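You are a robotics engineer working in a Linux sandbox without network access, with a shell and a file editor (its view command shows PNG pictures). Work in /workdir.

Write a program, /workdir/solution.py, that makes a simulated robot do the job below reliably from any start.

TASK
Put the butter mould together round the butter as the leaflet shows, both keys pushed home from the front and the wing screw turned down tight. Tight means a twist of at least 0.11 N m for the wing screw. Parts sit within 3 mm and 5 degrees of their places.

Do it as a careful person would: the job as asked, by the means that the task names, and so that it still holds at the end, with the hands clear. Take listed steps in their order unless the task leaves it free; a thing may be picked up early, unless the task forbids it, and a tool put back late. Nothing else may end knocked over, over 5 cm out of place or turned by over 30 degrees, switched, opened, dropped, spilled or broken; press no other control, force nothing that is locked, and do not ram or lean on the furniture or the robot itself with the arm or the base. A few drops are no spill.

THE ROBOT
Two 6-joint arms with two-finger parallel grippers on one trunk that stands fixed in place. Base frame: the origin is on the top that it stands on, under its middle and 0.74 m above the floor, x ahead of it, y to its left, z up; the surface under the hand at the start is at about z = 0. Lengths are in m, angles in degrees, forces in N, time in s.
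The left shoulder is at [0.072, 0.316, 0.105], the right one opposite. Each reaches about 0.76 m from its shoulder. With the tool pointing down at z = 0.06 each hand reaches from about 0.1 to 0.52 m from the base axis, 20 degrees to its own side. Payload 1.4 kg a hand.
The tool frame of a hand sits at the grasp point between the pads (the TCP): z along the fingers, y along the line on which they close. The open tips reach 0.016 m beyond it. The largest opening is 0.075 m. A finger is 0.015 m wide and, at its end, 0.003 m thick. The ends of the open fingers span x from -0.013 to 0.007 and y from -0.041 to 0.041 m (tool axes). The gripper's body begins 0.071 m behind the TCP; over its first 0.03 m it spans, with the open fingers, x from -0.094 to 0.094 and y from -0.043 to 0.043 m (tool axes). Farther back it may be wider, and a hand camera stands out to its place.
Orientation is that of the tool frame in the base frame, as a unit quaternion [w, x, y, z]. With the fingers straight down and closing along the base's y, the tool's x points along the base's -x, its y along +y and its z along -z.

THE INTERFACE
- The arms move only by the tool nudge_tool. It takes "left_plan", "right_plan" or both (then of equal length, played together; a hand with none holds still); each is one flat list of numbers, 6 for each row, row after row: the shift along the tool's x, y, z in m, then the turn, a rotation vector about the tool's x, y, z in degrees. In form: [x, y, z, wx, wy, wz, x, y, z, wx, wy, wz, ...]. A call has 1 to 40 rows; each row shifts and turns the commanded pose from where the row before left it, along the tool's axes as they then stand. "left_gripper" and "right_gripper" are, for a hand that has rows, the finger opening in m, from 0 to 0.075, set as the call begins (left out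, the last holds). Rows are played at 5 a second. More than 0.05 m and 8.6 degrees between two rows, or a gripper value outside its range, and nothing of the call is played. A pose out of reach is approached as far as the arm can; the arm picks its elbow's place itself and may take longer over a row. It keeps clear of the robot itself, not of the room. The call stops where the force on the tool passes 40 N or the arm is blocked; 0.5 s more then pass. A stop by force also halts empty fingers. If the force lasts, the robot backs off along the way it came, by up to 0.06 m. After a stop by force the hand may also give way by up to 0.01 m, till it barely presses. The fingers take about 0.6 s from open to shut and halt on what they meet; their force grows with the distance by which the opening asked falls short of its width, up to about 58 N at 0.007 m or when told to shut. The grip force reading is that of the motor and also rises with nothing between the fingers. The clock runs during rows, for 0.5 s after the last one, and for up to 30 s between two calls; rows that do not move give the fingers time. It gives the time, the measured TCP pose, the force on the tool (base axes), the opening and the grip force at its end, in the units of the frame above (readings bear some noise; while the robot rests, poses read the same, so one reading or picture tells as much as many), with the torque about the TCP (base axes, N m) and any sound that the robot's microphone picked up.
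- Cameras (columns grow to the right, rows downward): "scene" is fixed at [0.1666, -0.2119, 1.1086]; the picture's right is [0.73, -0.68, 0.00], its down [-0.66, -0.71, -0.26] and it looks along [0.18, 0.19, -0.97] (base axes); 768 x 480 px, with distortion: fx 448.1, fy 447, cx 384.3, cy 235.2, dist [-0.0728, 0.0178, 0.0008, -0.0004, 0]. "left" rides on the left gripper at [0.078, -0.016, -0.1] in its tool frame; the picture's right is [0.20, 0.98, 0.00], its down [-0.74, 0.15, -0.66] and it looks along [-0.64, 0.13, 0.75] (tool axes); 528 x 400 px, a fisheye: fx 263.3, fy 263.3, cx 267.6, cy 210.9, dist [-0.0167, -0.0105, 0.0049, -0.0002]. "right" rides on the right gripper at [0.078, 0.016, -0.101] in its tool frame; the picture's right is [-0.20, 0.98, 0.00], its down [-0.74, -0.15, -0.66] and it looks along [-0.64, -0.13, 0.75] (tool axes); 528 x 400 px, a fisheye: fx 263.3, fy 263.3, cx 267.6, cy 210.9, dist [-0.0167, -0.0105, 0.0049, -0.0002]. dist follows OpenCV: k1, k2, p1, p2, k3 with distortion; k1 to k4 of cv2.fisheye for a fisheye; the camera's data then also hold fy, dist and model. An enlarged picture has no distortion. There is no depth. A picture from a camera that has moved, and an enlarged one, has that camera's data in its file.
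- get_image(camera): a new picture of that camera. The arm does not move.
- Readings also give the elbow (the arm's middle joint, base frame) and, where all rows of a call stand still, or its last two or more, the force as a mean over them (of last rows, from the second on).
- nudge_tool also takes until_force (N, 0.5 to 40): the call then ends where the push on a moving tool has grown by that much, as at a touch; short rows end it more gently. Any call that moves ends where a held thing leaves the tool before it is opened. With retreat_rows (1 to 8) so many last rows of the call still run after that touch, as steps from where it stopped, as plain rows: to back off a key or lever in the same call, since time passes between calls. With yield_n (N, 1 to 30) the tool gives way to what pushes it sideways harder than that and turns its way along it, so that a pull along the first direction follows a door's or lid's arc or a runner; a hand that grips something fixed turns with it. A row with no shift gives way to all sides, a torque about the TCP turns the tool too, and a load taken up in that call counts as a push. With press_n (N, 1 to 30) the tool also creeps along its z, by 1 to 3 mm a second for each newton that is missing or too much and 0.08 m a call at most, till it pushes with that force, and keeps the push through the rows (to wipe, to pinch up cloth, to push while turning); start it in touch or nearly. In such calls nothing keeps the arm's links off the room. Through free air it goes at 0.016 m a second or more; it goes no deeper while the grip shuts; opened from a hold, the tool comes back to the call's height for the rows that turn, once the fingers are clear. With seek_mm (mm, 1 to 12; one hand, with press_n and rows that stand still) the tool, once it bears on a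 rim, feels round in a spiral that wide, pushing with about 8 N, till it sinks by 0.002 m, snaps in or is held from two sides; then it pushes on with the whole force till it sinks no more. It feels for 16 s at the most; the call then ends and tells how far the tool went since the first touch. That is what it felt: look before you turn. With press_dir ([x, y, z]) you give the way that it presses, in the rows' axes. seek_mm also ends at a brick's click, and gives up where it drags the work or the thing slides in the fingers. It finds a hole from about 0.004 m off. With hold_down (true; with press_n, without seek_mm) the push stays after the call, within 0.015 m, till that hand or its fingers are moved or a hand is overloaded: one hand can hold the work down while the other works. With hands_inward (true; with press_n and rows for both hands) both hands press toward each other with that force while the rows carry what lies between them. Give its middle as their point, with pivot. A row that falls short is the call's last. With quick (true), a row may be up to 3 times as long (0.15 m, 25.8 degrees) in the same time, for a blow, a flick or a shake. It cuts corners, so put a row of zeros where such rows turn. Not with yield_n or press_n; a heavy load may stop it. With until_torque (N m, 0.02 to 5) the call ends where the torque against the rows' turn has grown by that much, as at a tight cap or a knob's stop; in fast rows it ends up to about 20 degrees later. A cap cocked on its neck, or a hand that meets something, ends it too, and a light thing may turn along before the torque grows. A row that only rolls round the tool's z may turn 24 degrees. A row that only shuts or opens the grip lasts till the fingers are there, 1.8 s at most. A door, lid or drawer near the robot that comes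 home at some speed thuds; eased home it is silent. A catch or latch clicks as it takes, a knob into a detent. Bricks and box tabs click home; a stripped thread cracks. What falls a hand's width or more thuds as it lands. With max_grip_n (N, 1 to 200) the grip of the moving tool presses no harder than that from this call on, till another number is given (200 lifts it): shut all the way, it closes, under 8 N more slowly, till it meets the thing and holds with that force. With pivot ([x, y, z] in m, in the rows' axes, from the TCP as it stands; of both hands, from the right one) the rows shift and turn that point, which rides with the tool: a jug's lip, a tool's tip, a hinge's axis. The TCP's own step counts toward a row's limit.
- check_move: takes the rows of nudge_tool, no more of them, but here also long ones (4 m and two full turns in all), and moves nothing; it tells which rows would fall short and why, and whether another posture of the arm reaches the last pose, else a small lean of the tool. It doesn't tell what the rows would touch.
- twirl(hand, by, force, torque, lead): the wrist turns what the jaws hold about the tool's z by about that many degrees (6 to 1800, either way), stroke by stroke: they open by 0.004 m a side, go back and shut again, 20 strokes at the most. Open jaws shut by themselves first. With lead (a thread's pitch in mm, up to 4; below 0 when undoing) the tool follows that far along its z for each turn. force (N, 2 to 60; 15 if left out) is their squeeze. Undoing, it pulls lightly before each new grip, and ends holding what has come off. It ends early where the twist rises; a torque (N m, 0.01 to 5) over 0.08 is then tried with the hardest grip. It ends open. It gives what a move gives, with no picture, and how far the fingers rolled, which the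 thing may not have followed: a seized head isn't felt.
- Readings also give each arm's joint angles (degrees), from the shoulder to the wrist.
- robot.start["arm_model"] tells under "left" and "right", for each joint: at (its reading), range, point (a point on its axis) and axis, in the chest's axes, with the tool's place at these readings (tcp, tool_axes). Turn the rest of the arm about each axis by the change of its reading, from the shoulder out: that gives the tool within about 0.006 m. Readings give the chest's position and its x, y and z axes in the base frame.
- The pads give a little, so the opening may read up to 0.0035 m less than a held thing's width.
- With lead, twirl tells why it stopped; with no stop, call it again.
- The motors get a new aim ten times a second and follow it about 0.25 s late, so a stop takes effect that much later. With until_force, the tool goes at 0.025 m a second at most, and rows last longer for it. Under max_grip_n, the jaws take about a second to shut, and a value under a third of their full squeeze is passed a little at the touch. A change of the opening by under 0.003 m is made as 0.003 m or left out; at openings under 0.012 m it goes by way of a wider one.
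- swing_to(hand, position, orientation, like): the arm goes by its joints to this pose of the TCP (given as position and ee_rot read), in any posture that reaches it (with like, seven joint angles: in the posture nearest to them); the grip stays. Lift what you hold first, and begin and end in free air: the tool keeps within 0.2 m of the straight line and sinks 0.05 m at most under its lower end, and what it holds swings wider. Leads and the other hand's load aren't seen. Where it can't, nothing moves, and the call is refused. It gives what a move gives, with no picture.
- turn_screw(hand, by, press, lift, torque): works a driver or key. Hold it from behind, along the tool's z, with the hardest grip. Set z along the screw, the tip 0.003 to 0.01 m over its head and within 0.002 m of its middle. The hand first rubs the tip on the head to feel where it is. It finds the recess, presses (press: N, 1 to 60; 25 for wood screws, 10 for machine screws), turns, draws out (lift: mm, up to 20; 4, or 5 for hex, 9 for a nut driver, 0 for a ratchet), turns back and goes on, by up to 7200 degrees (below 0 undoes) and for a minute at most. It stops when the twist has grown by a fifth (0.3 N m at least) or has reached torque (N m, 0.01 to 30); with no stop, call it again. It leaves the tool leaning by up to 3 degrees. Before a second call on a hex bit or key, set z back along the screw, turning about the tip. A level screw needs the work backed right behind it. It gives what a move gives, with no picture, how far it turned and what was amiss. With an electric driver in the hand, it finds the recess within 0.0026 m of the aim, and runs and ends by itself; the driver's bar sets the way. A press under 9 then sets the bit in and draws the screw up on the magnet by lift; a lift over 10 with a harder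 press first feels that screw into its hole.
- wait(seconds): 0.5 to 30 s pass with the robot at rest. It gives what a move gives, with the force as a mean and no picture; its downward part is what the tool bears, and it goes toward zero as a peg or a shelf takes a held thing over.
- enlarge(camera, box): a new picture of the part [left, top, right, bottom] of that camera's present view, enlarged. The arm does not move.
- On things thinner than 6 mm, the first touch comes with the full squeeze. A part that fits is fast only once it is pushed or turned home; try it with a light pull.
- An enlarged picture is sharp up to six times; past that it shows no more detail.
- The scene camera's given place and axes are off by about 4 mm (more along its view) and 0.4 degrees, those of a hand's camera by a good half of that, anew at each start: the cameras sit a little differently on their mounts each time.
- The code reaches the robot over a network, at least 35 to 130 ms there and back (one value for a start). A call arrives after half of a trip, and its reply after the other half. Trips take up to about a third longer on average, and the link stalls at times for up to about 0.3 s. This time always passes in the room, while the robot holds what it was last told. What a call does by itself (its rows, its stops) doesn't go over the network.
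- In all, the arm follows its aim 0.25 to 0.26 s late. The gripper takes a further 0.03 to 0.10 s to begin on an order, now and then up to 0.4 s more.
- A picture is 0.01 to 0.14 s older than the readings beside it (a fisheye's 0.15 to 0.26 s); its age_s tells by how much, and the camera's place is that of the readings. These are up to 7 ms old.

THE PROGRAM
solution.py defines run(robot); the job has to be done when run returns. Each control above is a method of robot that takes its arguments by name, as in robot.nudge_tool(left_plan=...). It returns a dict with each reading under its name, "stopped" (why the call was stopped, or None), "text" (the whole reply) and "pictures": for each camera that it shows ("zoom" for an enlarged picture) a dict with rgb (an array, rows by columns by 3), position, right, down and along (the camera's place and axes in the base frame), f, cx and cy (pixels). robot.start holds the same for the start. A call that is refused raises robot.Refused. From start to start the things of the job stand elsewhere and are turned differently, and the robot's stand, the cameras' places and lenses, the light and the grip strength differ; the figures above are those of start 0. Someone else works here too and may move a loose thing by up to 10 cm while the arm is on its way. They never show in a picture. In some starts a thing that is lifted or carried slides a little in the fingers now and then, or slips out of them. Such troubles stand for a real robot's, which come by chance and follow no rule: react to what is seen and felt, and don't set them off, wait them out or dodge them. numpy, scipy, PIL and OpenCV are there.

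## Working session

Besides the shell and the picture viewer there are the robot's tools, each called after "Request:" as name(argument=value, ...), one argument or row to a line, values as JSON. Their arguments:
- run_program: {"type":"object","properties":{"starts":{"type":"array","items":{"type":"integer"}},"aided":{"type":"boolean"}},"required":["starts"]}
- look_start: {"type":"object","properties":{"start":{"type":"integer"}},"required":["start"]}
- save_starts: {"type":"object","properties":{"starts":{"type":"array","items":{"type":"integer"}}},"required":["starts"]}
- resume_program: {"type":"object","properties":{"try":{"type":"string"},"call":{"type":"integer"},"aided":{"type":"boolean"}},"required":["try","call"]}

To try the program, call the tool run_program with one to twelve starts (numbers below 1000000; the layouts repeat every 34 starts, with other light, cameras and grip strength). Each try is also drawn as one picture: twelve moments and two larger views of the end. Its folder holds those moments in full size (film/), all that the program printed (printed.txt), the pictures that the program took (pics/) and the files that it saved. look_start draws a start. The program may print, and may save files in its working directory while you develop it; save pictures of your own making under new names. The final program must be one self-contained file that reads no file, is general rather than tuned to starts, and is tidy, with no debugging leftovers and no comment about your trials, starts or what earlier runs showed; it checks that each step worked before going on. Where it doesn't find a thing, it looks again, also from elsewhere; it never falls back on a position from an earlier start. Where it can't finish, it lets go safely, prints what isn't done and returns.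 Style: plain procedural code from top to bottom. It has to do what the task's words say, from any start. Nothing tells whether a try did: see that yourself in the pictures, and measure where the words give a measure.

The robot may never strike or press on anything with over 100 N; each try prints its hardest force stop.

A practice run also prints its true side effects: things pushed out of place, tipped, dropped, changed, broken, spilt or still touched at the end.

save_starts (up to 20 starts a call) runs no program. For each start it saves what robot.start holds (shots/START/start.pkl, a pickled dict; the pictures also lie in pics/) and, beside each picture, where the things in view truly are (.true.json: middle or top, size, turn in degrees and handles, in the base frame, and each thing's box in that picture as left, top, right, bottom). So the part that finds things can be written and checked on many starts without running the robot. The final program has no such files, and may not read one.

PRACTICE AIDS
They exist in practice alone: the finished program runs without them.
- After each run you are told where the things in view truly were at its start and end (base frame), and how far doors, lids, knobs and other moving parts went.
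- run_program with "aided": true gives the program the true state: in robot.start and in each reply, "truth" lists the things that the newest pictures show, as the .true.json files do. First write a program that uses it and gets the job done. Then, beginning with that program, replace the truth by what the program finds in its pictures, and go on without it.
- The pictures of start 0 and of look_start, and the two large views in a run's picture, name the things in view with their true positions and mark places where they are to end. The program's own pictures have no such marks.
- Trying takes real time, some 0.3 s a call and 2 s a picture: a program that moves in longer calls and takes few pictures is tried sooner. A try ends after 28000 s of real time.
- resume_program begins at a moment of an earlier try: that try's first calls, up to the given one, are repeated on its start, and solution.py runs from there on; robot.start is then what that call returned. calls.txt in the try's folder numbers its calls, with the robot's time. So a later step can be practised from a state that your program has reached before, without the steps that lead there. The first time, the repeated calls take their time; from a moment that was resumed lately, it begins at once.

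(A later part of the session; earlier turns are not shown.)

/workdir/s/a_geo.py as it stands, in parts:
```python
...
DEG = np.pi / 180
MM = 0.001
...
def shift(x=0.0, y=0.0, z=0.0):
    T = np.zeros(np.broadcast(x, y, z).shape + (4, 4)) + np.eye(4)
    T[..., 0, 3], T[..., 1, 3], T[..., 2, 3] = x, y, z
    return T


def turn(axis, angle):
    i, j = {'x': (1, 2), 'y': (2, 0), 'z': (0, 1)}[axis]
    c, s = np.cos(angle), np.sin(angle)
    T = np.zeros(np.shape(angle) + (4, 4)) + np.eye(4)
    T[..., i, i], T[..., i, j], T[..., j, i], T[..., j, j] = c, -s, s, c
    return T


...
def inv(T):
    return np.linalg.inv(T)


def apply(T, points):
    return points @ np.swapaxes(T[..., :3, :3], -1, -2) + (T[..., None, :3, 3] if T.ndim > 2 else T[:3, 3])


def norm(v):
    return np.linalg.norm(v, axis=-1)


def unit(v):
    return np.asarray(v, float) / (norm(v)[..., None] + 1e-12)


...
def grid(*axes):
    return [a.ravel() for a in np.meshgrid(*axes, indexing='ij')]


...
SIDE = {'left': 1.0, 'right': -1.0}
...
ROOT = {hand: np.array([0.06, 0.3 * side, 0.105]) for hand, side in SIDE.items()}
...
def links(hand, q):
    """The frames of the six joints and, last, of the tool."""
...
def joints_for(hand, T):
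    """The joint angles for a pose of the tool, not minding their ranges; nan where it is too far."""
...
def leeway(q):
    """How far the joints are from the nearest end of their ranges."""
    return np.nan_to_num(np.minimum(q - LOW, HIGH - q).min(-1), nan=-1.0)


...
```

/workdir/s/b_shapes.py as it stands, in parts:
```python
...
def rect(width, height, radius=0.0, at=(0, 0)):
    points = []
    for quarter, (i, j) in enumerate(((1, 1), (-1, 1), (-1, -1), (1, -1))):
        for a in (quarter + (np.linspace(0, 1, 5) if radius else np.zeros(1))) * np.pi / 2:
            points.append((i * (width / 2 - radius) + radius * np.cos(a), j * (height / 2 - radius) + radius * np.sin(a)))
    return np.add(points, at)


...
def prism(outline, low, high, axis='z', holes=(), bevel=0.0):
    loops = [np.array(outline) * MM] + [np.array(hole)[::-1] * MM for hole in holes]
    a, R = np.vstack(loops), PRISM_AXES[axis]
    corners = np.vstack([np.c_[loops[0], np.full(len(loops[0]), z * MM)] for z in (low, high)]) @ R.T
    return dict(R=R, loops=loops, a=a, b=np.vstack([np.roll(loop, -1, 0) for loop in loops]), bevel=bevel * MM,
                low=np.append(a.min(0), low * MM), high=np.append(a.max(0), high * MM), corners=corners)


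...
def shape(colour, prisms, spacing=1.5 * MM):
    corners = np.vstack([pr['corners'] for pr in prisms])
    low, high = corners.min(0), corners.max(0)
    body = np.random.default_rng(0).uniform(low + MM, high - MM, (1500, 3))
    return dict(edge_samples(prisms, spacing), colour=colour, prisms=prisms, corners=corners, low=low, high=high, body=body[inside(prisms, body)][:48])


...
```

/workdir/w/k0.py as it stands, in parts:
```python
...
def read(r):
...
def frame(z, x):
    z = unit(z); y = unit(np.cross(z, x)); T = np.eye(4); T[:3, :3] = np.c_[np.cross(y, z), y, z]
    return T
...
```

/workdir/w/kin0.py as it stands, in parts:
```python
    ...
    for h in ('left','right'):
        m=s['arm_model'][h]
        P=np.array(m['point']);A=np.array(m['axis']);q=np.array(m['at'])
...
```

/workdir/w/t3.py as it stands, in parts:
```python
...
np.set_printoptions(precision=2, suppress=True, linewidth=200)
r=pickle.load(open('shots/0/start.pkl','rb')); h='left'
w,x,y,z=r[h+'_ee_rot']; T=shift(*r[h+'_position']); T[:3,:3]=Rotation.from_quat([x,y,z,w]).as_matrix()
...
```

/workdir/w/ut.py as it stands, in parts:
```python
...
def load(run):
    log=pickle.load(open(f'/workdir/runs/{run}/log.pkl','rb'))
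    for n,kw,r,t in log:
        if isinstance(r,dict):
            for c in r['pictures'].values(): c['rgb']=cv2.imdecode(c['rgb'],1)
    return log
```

```bash
cd /workdir && cat > s/e_clear.py <<'EOF'


# ---------------------------------------------------------------- keeping clear of things

def row_of(a, b, count, radius):
    return np.c_[np.linspace(a, b, count), np.full(count, radius)] * MM


def gripper_balls(hand, gap):
    """The gripper as balls (x, y, z, radius) in the tool frame."""
    x, y = grid(np.linspace(-85, -2, 6), np.linspace(-34, 34, 5))
    balls = [np.c_[x, y, np.full(30, -78), np.full(30, 11)] * MM, row_of((-44, 0, -110), (-44, 0, -190), 4, 31),
             row_of((0, 0, -113), (70, -15 * SIDE[hand], -113), 5, 10), row_of((86, -18 * SIDE[hand], -108), (92, -18 * SIDE[hand], -114), 2, 17)]
    fin = np.array([(5, 16), (-3, 16), (-13, 2), (-25, -11), (-37, -24), (-50, -37), (-70, -47), (-94, -53), (-94, -68), (-40, -60), (13, -62), (11, -45),
                    (10, -30), (8, -15), (7, 0), (6, 8), (-8, 9), (-19, -4), (-31, -17), (-60, -42), (-82, -50), (-10, -15), (-15, -35)])
    thick = np.interp(fin[:, 1], (-50, -30, -15, 0, 16), (23, 15, 9.5, 6, 3))
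    for y in (gap / MM / 2 + 0 * thick, gap / MM / 2 + thick):
        balls += [np.c_[fin[:, 0], side * y, fin[:, 1], 0 * y] * MM for side in (-1, 1)]
    return np.vstack(balls)


ARM_BALLS = {1: row_of((0, 0, 130), (0, 0, 264), 3, 45), 2: row_of((0, 0, 60), (245, 0, 60), 6, 42),
             3: np.vstack([row_of((0, 0, 0), (74, 0, 0), 3, 42), row_of((74, 0, 45), (74, 0, 70), 2, 31)])}


def walls_of(pr):
    """Six planes (normal, offset) that enclose a prism."""
    loop = pr['loops'][0]
    if len(loop) != 4:
        loop = rect(*(pr['high'] - pr['low'])[:2], at=(pr['high'] + pr['low'])[:2] / 2)
    normals = unit((np.roll(loop, -1, 0) - loop)[:, ::-1] * (1, -1))
    planes = np.vstack([np.c_[normals, np.zeros(4), -(normals * loop).sum(1)], (0, 0, 1, -pr['high'][2]), (0, 0, -1, pr['low'][2])])
    return np.c_[planes[:, :3] @ pr['R'].T, planes[:, 3]]


WALLS = {kind: np.array([walls_of(pr) for pr in body['prisms']]) for kind, body in SHAPES.items()}
FIXTURES = np.array([walls_of(prism(rect(200, 110, at=(-50, 0)), 0, 900))] +
                    [walls_of(prism(rect(*size, at=root[:2] / MM), 0, height)) for root in ROOT.values() for size, height in (((80, 80), 140), ((80, 204), 12))])


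def obstacles(scene):
    return np.concatenate([FIXTURES] + [WALLS[thing['kind']] @ inv(thing['pose']) for thing in scene])


def distance(walls, points):
    """How far each point is, at least, from the nearest obstacle."""
    flat_points = np.float32(points.reshape(-1, 3))
    low, high = flat_points.min(0), flat_points.max(0)
    near = (walls[..., :3] @ (low + high) / 2 - np.abs(walls[..., :3]) @ (high - low) / 2 + walls[..., 3]).max(1) < 0.08
    found = np.full(len(flat_points), 0.08, np.float32)
    for planes in np.float32(walls[near]):
        found = np.minimum(found, (planes[:, :3] @ flat_points.T + planes[:, 3:]).max(0))
    return found.reshape(points.shape[:-1])


def load_balls(kind, grip):
    points = SHAPES[kind]['points']
    points = points[::len(points) // 70 + 1]
    return np.c_[apply(grip, points), np.zeros(len(points))]


def clearance(hand, q, balls, walls, floor=0.0):
    """For each posture, how far the arm and these balls of its tool keep from the obstacles and from this height."""
    frames = links(hand, q)
    points = np.concatenate([apply(frames[6], balls[:, :3])] + [apply(frames[k], b[:, :3]) for k, b in ARM_BALLS.items()], -2)
    radii = np.concatenate([balls[:, 3]] + [b[:, 3] for b in ARM_BALLS.values()])
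    spare = np.minimum(distance(walls, points), points[..., 2] - floor) - radii
    upper_arm = apply(inv(frames[1]), points[..., :len(balls), :])
    upper_arm[..., 2] -= np.clip(upper_arm[..., 2], 0, 0.264)
    return np.minimum(spare.min(-1), (norm(upper_arm) - balls[:, 3]).min(-1) - 0.05)


# ---------------------------------------------------------------- grips, and where the parts belong

def grips_at(points, tilts, yaws):
    """Poses of the tool in a part's frame: from above, turned, tilted about the closing line (plus: camera up)."""
    i, tilt, yaw = grid(np.arange(len(points)), np.array(tilts) * DEG, np.array(yaws) * DEG)
    at = np.array(points)[i] * MM
    return turn('z', yaw) @ shift(at[:, 0], 0, at[:, 1]) @ turn('y', tilt) @ turn('x', np.pi)


TILTS = (0, 8, -8, 16, -16, 25, -25, 35, -35)
PARTS = {  # width between the fingers, opening, grip force, and the grips
    'pattern': (0.052, 0.070, 30, grips_at([(x, 18) for x in (0, 10, 20, 28)], TILTS, (0, 180))),
    'butter': (0.050, 0.068, 5, grips_at([(x, z) for x in (0, 8, 15) for z in (22, 28)], TILTS, (0, 180))),
    'side': (0.010, 0.026, 40, grips_at([(x, z) for x in (0, 10, 20, 30) for z in (50, 58)], TILTS, (0, 180))),
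    'end': (0.010, 0.026, 40, grips_at([(x, z) for x in (0, 10) for z in (46, 52, 57)], TILTS, (0, 180))),
    'press': (0.0258, 0.040, 40, grips_at([(0, 29), (0, 33)], TILTS, (0, 180))),
    'bar': (0.054, 0.072, 200, grips_at([(x, 18) for x in (0, 10, 20)], TILTS, (0, 180))),
    'key': (0.014, 0.036, 40, shift(y=-0.02) @ grips_at([(0, 18.5)], (0, -15, -25, -32, -38, 15, 30), (90, -90))),
    'screw': (0.014, 0.036, 40, grips_at([(0, 48)], TILTS, (0, 180))),
}
STEPS = (  # the leaflet's order: each part's name, kind and place on the base
    ('pattern block', 'pattern', shift(z=0.0319)), ('butter', 'butter', shift(z=0.0439)),
    ('back side', 'side', shift(0, 0.03203, 0.0233)), ('front side', 'side', shift(0, -0.03203, 0.0233)),
    ('first end board', 'end', shift(0.05505, 0, 0.0319) @ turn('z', np.pi / 2)), ('second end board', 'end', shift(-0.05505, 0, 0.0319) @ turn('z', np.pi / 2)),
    ('pressing block', 'press', shift(z=0.0759)), ('bridge bar', 'bar', shift(z=0.1159)),
    ('first key', 'key', shift(0.1, -0.00045, 0.1319)), ('second key', 'key', shift(-0.1, -0.00045, 0.1319)),
    ('wing screw', 'screw', shift(z=0.110)),
)
EOF
cat > w/t10.py <<'EOF'
for f in ('s/a_geo','s/b_shapes','s/c_vision','s/d_find','s/e_clear','w/ut','w/dv'): exec(open(f+'.py').read())
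import sys,time
np.set_printoptions(precision=2, suppress=True, linewidth=200)
LIFT=dict(pattern=(0,0,.02),butter=(0,0,.02),side=(0,0,.06),end=(0,0,.035),press=(0,0,.02),bar=(0,0,.046),key=(0,-.04,.003),screw=(0,0,.028))
h='left'
for r,dy in ((.27,0),(.30,0),(.33,0),(.36,0),(.40,0),(.31,20),(.31,40)):
    B=shift(.06,.3)@turn('z',-.2)@shift(r)@turn('z',(-90+dy)*DEG); scene=[dict(kind='base',pose=B)]; print('r',r,'dyaw',dy)
    for name,kind,place in STEPS:
        w,op,f,G=PARTS[kind]; T=B@place
        if kind=='screw': T=T@turn('z',np.pi/2)
        P=np.array([B@shift(*np.multiply(LIFT[kind],u))@inv(B)@T for u in (0,.5,1)])
        q=joints_for(h,P[:,None]@G); lw=leeway(q).min(0); q=np.nan_to_num(q)
        c=clearance(h,q,gripper_balls(h,w+.008),obstacles(scene if kind not in('pattern','key') else scene[1:]+[dict(kind='base',pose=shift(z=-.008*(kind=='pattern'))@B)]) if kind!='key' else obstacles(scene[:1])).min(0)
        ok=np.flatnonzero((lw>1*DEG)&(c>.001)); ok=ok[np.argsort(-np.minimum(c[ok],.008)+.002*np.arccos(-G[ok,2,2])+.02*np.abs(G[ok,0,3]))]
        if name not in('front side','second end board'): print('   ',f'{name:16s}',len(ok),*[f"[x{(G[k,:3,3]@G[k,:3,0]*0+G[k,0,3])*1e3:.0f} z{G[k,2,3]*1e3:.0f} t{np.arcsin(G[k,2,0])/-DEG:.0f} c{c[k]*1e3:.0f} l{lw[k]/DEG:.0f} r{q[0,k,5]/DEG:.0f}]" for k in ok[:4]])
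        scene.append(dict(kind=kind,pose=T))
EOF
python w/t10.py
```

```text
r 0.27 dyaw 0
    pattern block    6 [x-28 z18 t-8 c3 l26 r82] [x28 z18 t-8 c3 l26 r-82] [x-20 z18 t-8 c2 l26 r80] [x20 z18 t-8 c2 l26 r-80]
    butter           4 [x-15 z28 t-0 c6 l20 r84] [x15 z28 t-0 c6 l20 r-84] [x-8 z28 t-0 c2 l20 r82] [x8 z28 t-0 c2 l20 r-82]
    back side        0
    first end board  0
    pressing block   18 [x0 z29 t-0 c7 l13 r-81] [x0 z29 t-0 c7 l13 r81] [x0 z33 t-0 c7 l12 r81] [x0 z33 t-0 c7 l12 r-81]
    bridge bar       0
    first key        2 [x0 z18 t-0 c1 l6 r-19] [x0 z18 t30 c1 l29 r-23]
    second key       1 [x0 z18 t30 c1 l29 r23]
    wing screw       4 [x0 z48 t8 c10 l6 r0] [x0 z48 t16 c9 l14 r0] [x0 z48 t25 c9 l23 r0] [x0 z48 t35 c10 l34 r0]
r 0.3 dyaw 0
    pattern block    6 [x-28 z18 t-8 c3 l25 r83] [x28 z18 t-8 c3 l25 r-83] [x-20 z18 t-8 c2 l25 r81] [x20 z18 t-8 c2 l25 r-81]
    butter           4 [x-15 z28 t-0 c6 l20 r84] [x15 z28 t-0 c6 l20 r-84] [x-8 z28 t-0 c2 l20 r83] [x8 z28 t-0 c2 l20 r-83]
    back side        0
    first end board  0
    pressing block   18 [x0 z29 t-0 c7 l12 r-82] [x0 z29 t-0 c7 l12 r82] [x0 z33 t-0 c7 l11 r82] [x0 z33 t-0 c7 l11 r-82]
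    bridge bar       0
    first key        3 [x0 z18 t-0 c1 l5 r-17] [x0 z18 t15 c1 l19 r-19] [x0 z18 t30 c1 l32 r-20]
    second key       1 [x0 z18 t30 c1 l32 r20]
    wing screw       4 [x0 z48 t8 c10 l5 r0] [x0 z48 t16 c9 l14 r0] [x0 z48 t25 c9 l24 r0] [x0 z48 t35 c10 l36 r0]
r 0.33 dyaw 0
    pattern block    6 [x-28 z18 t-8 c3 l24 r83] [x28 z18 t-8 c3 l24 r-83] [x-20 z18 t-8 c2 l24 r82] [x20 z18 t-8 c2 l24 r-82]
    butter           4 [x-15 z28 t-0 c6 l19 r85] [x15 z28 t-0 c6 l19 r-85] [x-8 z28 t-0 c2 l18 r84] [x8 z28 t-0 c2 l18 r-84]
    back side        0
    first end board  0
    pressing block   18 [x0 z29 t-0 c7 l11 r-82] [x0 z29 t-0 c7 l11 r82] [x0 z33 t-0 c7 l10 r82] [x0 z33 t-0 c7 l10 r-82]
    bridge bar       0
    first key        2 [x0 z18 t15 c1 l19 r-17] [x0 z18 t30 c1 l34 r-18]
    second key       1 [x0 z18 t30 c1 l34 r18]
    wing screw       4 [x0 z48 t8 c10 l3 r0] [x0 z48 t16 c9 l13 r0] [x0 z48 t25 c9 l25 r0] [x0 z48 t35 c10 l37 r0]
r 0.36 dyaw 0
    pattern block    6 [x-28 z18 t-8 c3 l22 r84] [x28 z18 t-8 c3 l22 r-84] [x-20 z18 t-8 c2 l22 r83] [x20 z18 t-8 c2 l22 r-83]
    butter           4 [x-15 z28 t-0 c6 l17 r85] [x15 z28 t-0 c6 l17 r-85] [x-8 z28 t-0 c2 l16 r84] [x8 z28 t-0 c2 l16 r-84]
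    back side        0
    first end board  0
    pressing block   18 [x0 z29 t-0 c7 l9 r83] [x0 z33 t-0 c7 l8 r83] [x0 z33 t-0 c7 l8 r-83] [x0 z29 t-0 c7 l9 r-83]
    bridge bar       0
    first key        2 [x0 z18 t15 c1 l19 r-16] [x0 z18 t30 c1 l36 r-16]
    second key       1 [x0 z18 t30 c1 l36 r16]
    wing screw       3 [x0 z48 t16 c9 l11 r0] [x0 z48 t25 c9 l24 r0] [x0 z48 t35 c10 l38 r0]
r 0.4 dyaw 0
    pattern block    6 [x-28 z18 t-8 c3 l18 r84] [x28 z18 t-8 c3 l18 r-84] [x-20 z18 t-8 c2 l18 r83] [x20 z18 t-8 c2 l18 r-83]
    butter           4 [x-15 z28 t-0 c6 l12 r86] [x15 z28 t-0 c6 l12 r-86] [x8 z28 t-0 c2 l12 r-85] [x-8 z28 t-0 c2 l12 r85]
    back side        0
    first end board  0
    pressing block   16 [x0 z29 t-0 c7 l5 r84] [x0 z33 t-0 c7 l4 r84] [x0 z33 t-0 c7 l4 r-84] [x0 z29 t-0 c7 l5 r-84]
    bridge bar       0
    first key        2 [x0 z18 t15 c1 l16 r-14] [x0 z18 t30 c1 l37 r-15]
    second key       1 [x0 z18 t30 c1 l37 r15]
    wing screw       3 [x0 z48 t16 c9 l7 r0] [x0 z48 t25 c9 l22 r-0] [x0 z48 t35 c10 l37 r-0]
r 0.31 dyaw 20
    pattern block    6 [x-28 z18 t-8 c3 l22 r63] [x28 z18 t-8 c3 l15 r-103] [x-20 z18 t-8 c2 l21 r62] [x20 z18 t-8 c2 l16 r-102]
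    butter           4 [x-15 z28 t-0 c6 l19 r65] [x15 z28 t-0 c6 l13 r-105] [x-8 z28 t-0 c2 l19 r64] [x8 z28 t-0 c2 l14 r-104]
    back side        0
    first end board  0
    pressing block   17 [x0 z29 t-0 c7 l11 r63] [x0 z33 t-0 c7 l10 r63] [x0 z33 t-0 c7 l11 r-102] [x0 z29 t-0 c7 l12 r-102]
    bridge bar       21 [x0 z18 t8 c18 l1 r66] [x0 z18 t-8 c18 l3 r-98] [x-10 z18 t8 c18 l1 r68] [x10 z18 t-8 c18 l3 r-100]
    first key        1 [x0 z18 t30 c1 l28 r-38]
    second key       1 [x0 z18 t30 c1 l32 r-1]
    wing screw       4 [x0 z48 t8 c10 l4 r-19] [x0 z48 t16 c9 l13 r-20] [x0 z48 t25 c9 l23 r-20] [x0 z48 t35 c10 l34 r-21]
r 0.31 dyaw 40
    pattern block    3 [x-28 z18 t-8 c3 l19 r45] [x-20 z18 t-8 c2 l18 r44] [x-28 z18 t-16 c2 l13 r41]
    butter           2 [x-15 z28 t-0 c6 l19 r46] [x-8 z28 t-0 c2 l18 r45]
    back side        0
    first end board  0
    pressing block   9 [x0 z29 t-0 c7 l11 r44] [x0 z33 t-0 c7 l10 r44] [x0 z33 t8 c7 l15 r47] [x0 z29 t8 c7 l16 r47]
    bridge bar       16 [x0 z18 t8 c18 l3 r47] [x-10 z18 t8 c18 l3 r48] [x0 z18 t-16 c18 l2 r-116] [x0 z18 t16 c18 l9 r49]
    first key        4 [x0 z18 t-15 c5 l4 r114] [x0 z18 t-25 c2 l6 r112] [x0 z18 t30 c1 l19 r-56] [x0 z18 t-38 c1 l9 r109]
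    second key       2 [x0 z18 t-0 c1 l6 r-21] [x0 z18 t30 c1 l24 r-27]
    wing screw       4 [x0 z48 t8 c10 l3 r-37] [x0 z48 t16 c9 l10 r-39] [x0 z48 t25 c9 l17 r-41] [x0 z48 t35 c10 l26 r-43]
```

```bash
cd /workdir && python - <<'EOF'
import pickle
r=pickle.load(open('shots/0/start.pkl','rb'))
m=r['arm_model']['left']; print([(j['range']) for j in m['joints']] if 'joints' in m else m)
s=open('s/e_clear.py').read()
s=s.replace("@ turn('y', tilt) @ turn('x', np.pi)","@ turn('y', -tilt) @ turn('x', np.pi)")
s=s.replace("for x in (0, 10, 20, 30) for z in (50, 58)]","for x in (0, 10, 20) for z in (71,)]").replace("for x in (0, 10) for z in (46, 52, 57)]","for x in (0, 10) for z in (63,)]")
s=s.replace("(0, -15, -25, -32, -38, 15, 30), (90, -90))","(0, 15, -15, -25, -32, -38), (90, -90))")
open('s/e_clear.py','w').write(s)
s=open('w/t10.py').read()
s=s.replace("np.arcsin(G[k,2,0])/-DEG","np.arcsin(G[k,2,0])/DEG").replace("bar=(0,0,.046)","bar=(0,0,.044)").replace("((.27,0),(.30,0),(.33,0),(.36,0),(.40,0),(.31,20),(.31,40))","((.30,0),(.34,0),(.32,15),(.38,20))").replace("ok[:4]","ok[:5]").replace("w+.008","w+.006")
open('w/t10.py','w').write(s)
EOF
python w/t10.py
```

```text
{'at': [-51.54, 3.62, 0.0, 103.88, 72.7, 90.2, -50.98], 'range': [[-148.0, 173.0], [-88.0, 118.0], [0.0, 0.0], [2.0, 175.0], [-88.0, 88.0], [2.0, 178.0], [-118.0, 118.0]], 'point': [[0.06, 0.3, -0.0409], [0.0725, 0.3156, 0.0], [0.0725, 0.3156, 0.0], [0.0828, 0.3287, 0.2635], [0.2394, 0.5258, 0.2471], [0.2638, 0.5565, 0.1729], [0.239, 0.5256, 0.1378]], 'axis': [[0.0, 0.0, -1.0], [-0.783, 0.622, 0.0], [0.0, 0.0, 0.0], [-0.783, 0.622, 0.0], [-0.783, 0.622, 0.0], [0.622, 0.783, -0.0034], [0.0048, 0.0005, 1.0]], 'slides': [False, False, False, False, False, False, False], 'tcp': [0.1944, 0.5251, 0.007],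 'tool_axes': [[-0.9999, -0.0097, 0.0048], [-0.0097, 1.0, -0.0004], [-0.0048, -0.0005, -1.0]]}
r 0.3 dyaw 0
    pattern block    6 [x-28 z18 t8 c3 l25 r83] [x28 z18 t8 c3 l25 r-83] [x-20 z18 t8 c2 l25 r81] [x20 z18 t8 c2 l25 r-81] [x-28 z18 t16 c2 l25 r78]
    butter           4 [x-15 z28 t0 c6 l20 r84] [x15 z28 t0 c6 l20 r-84] [x-8 z28 t0 c2 l20 r83] [x8 z28 t0 c2 l20 r-83]
    back side        16 [x10 z71 t0 c2 l4 r-84] [x-10 z71 t0 c2 l4 r84] [x-20 z71 t0 c2 l4 r86] [x20 z71 t0 c2 l4 r-86] [x0 z71 t-8 c2 l4 r86]
    first end board  11 [x0 z63 t0 c3 l9 r-9] [x-10 z63 t0 c3 l10 r-9] [x0 z63 t-8 c2 l18 r-10] [x-10 z63 t-8 c2 l18 r-10] [x0 z63 t-35 c3 l47 r-11]
    pressing block   18 [x0 z29 t0 c8 l12 r-82] [x0 z29 t0 c8 l12 r82] [x0 z33 t0 c8 l11 r82] [x0 z33 t0 c8 l11 r-82] [x0 z33 t-8 c8 l11 r-86]
    bridge bar       0
    first key        2 [x0 z18 t-32 c1 l34 r-20] [x0 z18 t-38 c1 l39 r-20]
    second key       2 [x0 z18 t-32 c1 l34 r20] [x0 z18 t-38 c1 l39 r20]
    wing screw       4 [x0 z48 t-8 c10 l5 r0] [x0 z48 t-16 c9 l14 r0] [x0 z48 t-25 c9 l24 r0] [x0 z48 t-35 c10 l36 r0]
r 0.34 dyaw 0
    pattern block    6 [x-28 z18 t8 c3 l23 r83] [x28 z18 t8 c3 l23 r-83] [x-20 z18 t8 c2 l23 r82] [x20 z18 t8 c2 l23 r-82] [x-28 z18 t16 c2 l23 r80]
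    butter           4 [x-15 z28 t0 c6 l18 r85] [x15 z28 t0 c6 l18 r-85] [x-8 z28 t0 c2 l18 r84] [x8 z28 t0 c2 l18 r-84]
    back side        2 [x20 z71 t8 c2 l1 r-83] [x-20 z71 t8 c2 l1 r83]
    first end board  10 [x0 z63 t0 c3 l5 r-8] [x-10 z63 t0 c3 l6 r-8] [x0 z63 t-8 c2 l16 r-9] [x-10 z63 t-8 c2 l16 r-9] [x0 z63 t-35 c3 l50 r-9]
    pressing block   18 [x0 z29 t0 c8 l10 r-83] [x0 z29 t0 c8 l10 r83] [x0 z33 t0 c8 l10 r83] [x0 z33 t0 c8 l10 r-83] [x0 z33 t-8 c8 l9 r-87]
    bridge bar       0
    first key        2 [x0 z18 t-32 c1 l37 r-18] [x0 z18 t-38 c1 l43 r-17]
    second key       2 [x0 z18 t-32 c1 l37 r18] [x0 z18 t-38 c1 l43 r17]
    wing screw       4 [x0 z48 t-8 c10 l2 r0] [x0 z48 t-16 c9 l13 r0] [x0 z48 t-25 c9 l24 r-0] [x0 z48 t-35 c10 l37 r0]
r 0.32 dyaw 15
    pattern block    6 [x-28 z18 t8 c3 l22 r68] [x28 z18 t8 c3 l20 r-98] [x-20 z18 t8 c2 l22 r67] [x20 z18 t8 c2 l21 r-97] [x-28 z18 t16 c2 l20 r64]
    butter           4 [x-15 z28 t0 c6 l19 r70] [x15 z28 t0 c6 l18 r-100] [x-8 z28 t0 c2 l19 r69] [x8 z28 t0 c2 l19 r-99]
    back side        14 [x-10 z71 t0 c2 l2 r71] [x10 z71 t0 c2 l3 r-98] [x20 z71 t0 c2 l3 r-100] [x-20 z71 t0 c2 l2 r73] [x0 z71 t-8 c2 l4 r73]
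    first end board  10 [x0 z63 t0 c3 l6 r-21] [x-10 z63 t0 c3 l7 r-22] [x0 z63 t-8 c2 l15 r-23] [x-10 z63 t-8 c2 l16 r-23] [x0 z63 t-35 c3 l46 r-24]
    pressing block   17 [x0 z29 t0 c8 l12 r-97] [x0 z29 t0 c8 l11 r68] [x0 z33 t0 c8 l10 r68] [x0 z33 t0 c8 l11 r-97] [x0 z33 t-8 c8 l8 r-102]
    bridge bar       18 [x0 z18 t8 c17 l2 r-93] [x10 z18 t8 c17 l2 r-95] [x0 z18 t-16 c17 l2 r75] [x0 z18 t16 c17 l4 r-89] [x20 z18 t8 c17 l2 r-97]
    first key        2 [x0 z18 t-32 c1 l32 r-33] [x0 z18 t-38 c1 l38 r-33]
    second key       2 [x0 z18 t-32 c1 l36 r4] [x0 z18 t-38 c1 l41 r4]
    wing screw       4 [x0 z48 t-8 c10 l3 r-14] [x0 z48 t-16 c9 l13 r-15] [x0 z48 t-25 c9 l23 r-15] [x0 z48 t-35 c10 l35 r-15]
r 0.38 dyaw 20
    pattern block    6 [x-28 z18 t8 c3 l16 r64] [x28 z18 t8 c3 l14 r-104] [x-20 z18 t8 c2 l15 r63] [x20 z18 t8 c2 l15 r-103] [x-28 z18 t16 c2 l12 r61]
    butter           4 [x-15 z28 t0 c6 l14 r66] [x15 z28 t0 c6 l12 r-106] [x-8 z28 t0 c2 l13 r65] [x8 z28 t0 c2 l13 r-105]
    back side        6 [x20 z71 t8 c2 l2 r-102] [x-10 z71 t-35 c2 l7 r79] [x0 z71 t-35 c2 l8 r78] [x-20 z71 t-35 c2 l6 r81] [x-20 z71 t-25 c2 l3 r77]
    first end board  8 [x0 z63 t-8 c2 l8 r-26] [x-10 z63 t-8 c2 l9 r-26] [x0 z63 t-35 c3 l45 r-27] [x0 z63 t-16 c2 l19 r-27] [x-10 z63 t-35 c3 l45 r-28]
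    pressing block   14 [x0 z29 t0 c8 l9 r-104] [x0 z29 t0 c8 l5 r64] [x0 z33 t0 c8 l8 r-104] [x0 z33 t0 c8 l4 r64] [x0 z29 t-8 c8 l9 r67]
    bridge bar       12 [x0 z18 t16 c17 l3 r-97] [x10 z18 t16 c17 l4 r-99] [x0 z18 t-25 c17 l3 r73] [x20 z18 t16 c17 l4 r-100] [x-10 z18 t-25 c17 l2 r75]
    first key        2 [x0 z18 t-32 c1 l32 r-34] [x0 z18 t-38 c1 l39 r-34]
    second key       2 [x0 z18 t-32 c1 l39 r-5] [x0 z18 t-38 c1 l46 r-5]
    wing screw       3 [x0 z48 t-16 c9 l8 r-19] [x0 z48 t-25 c9 l21 r-20] [x0 z48 t-35 c10 l35 r-20]
```

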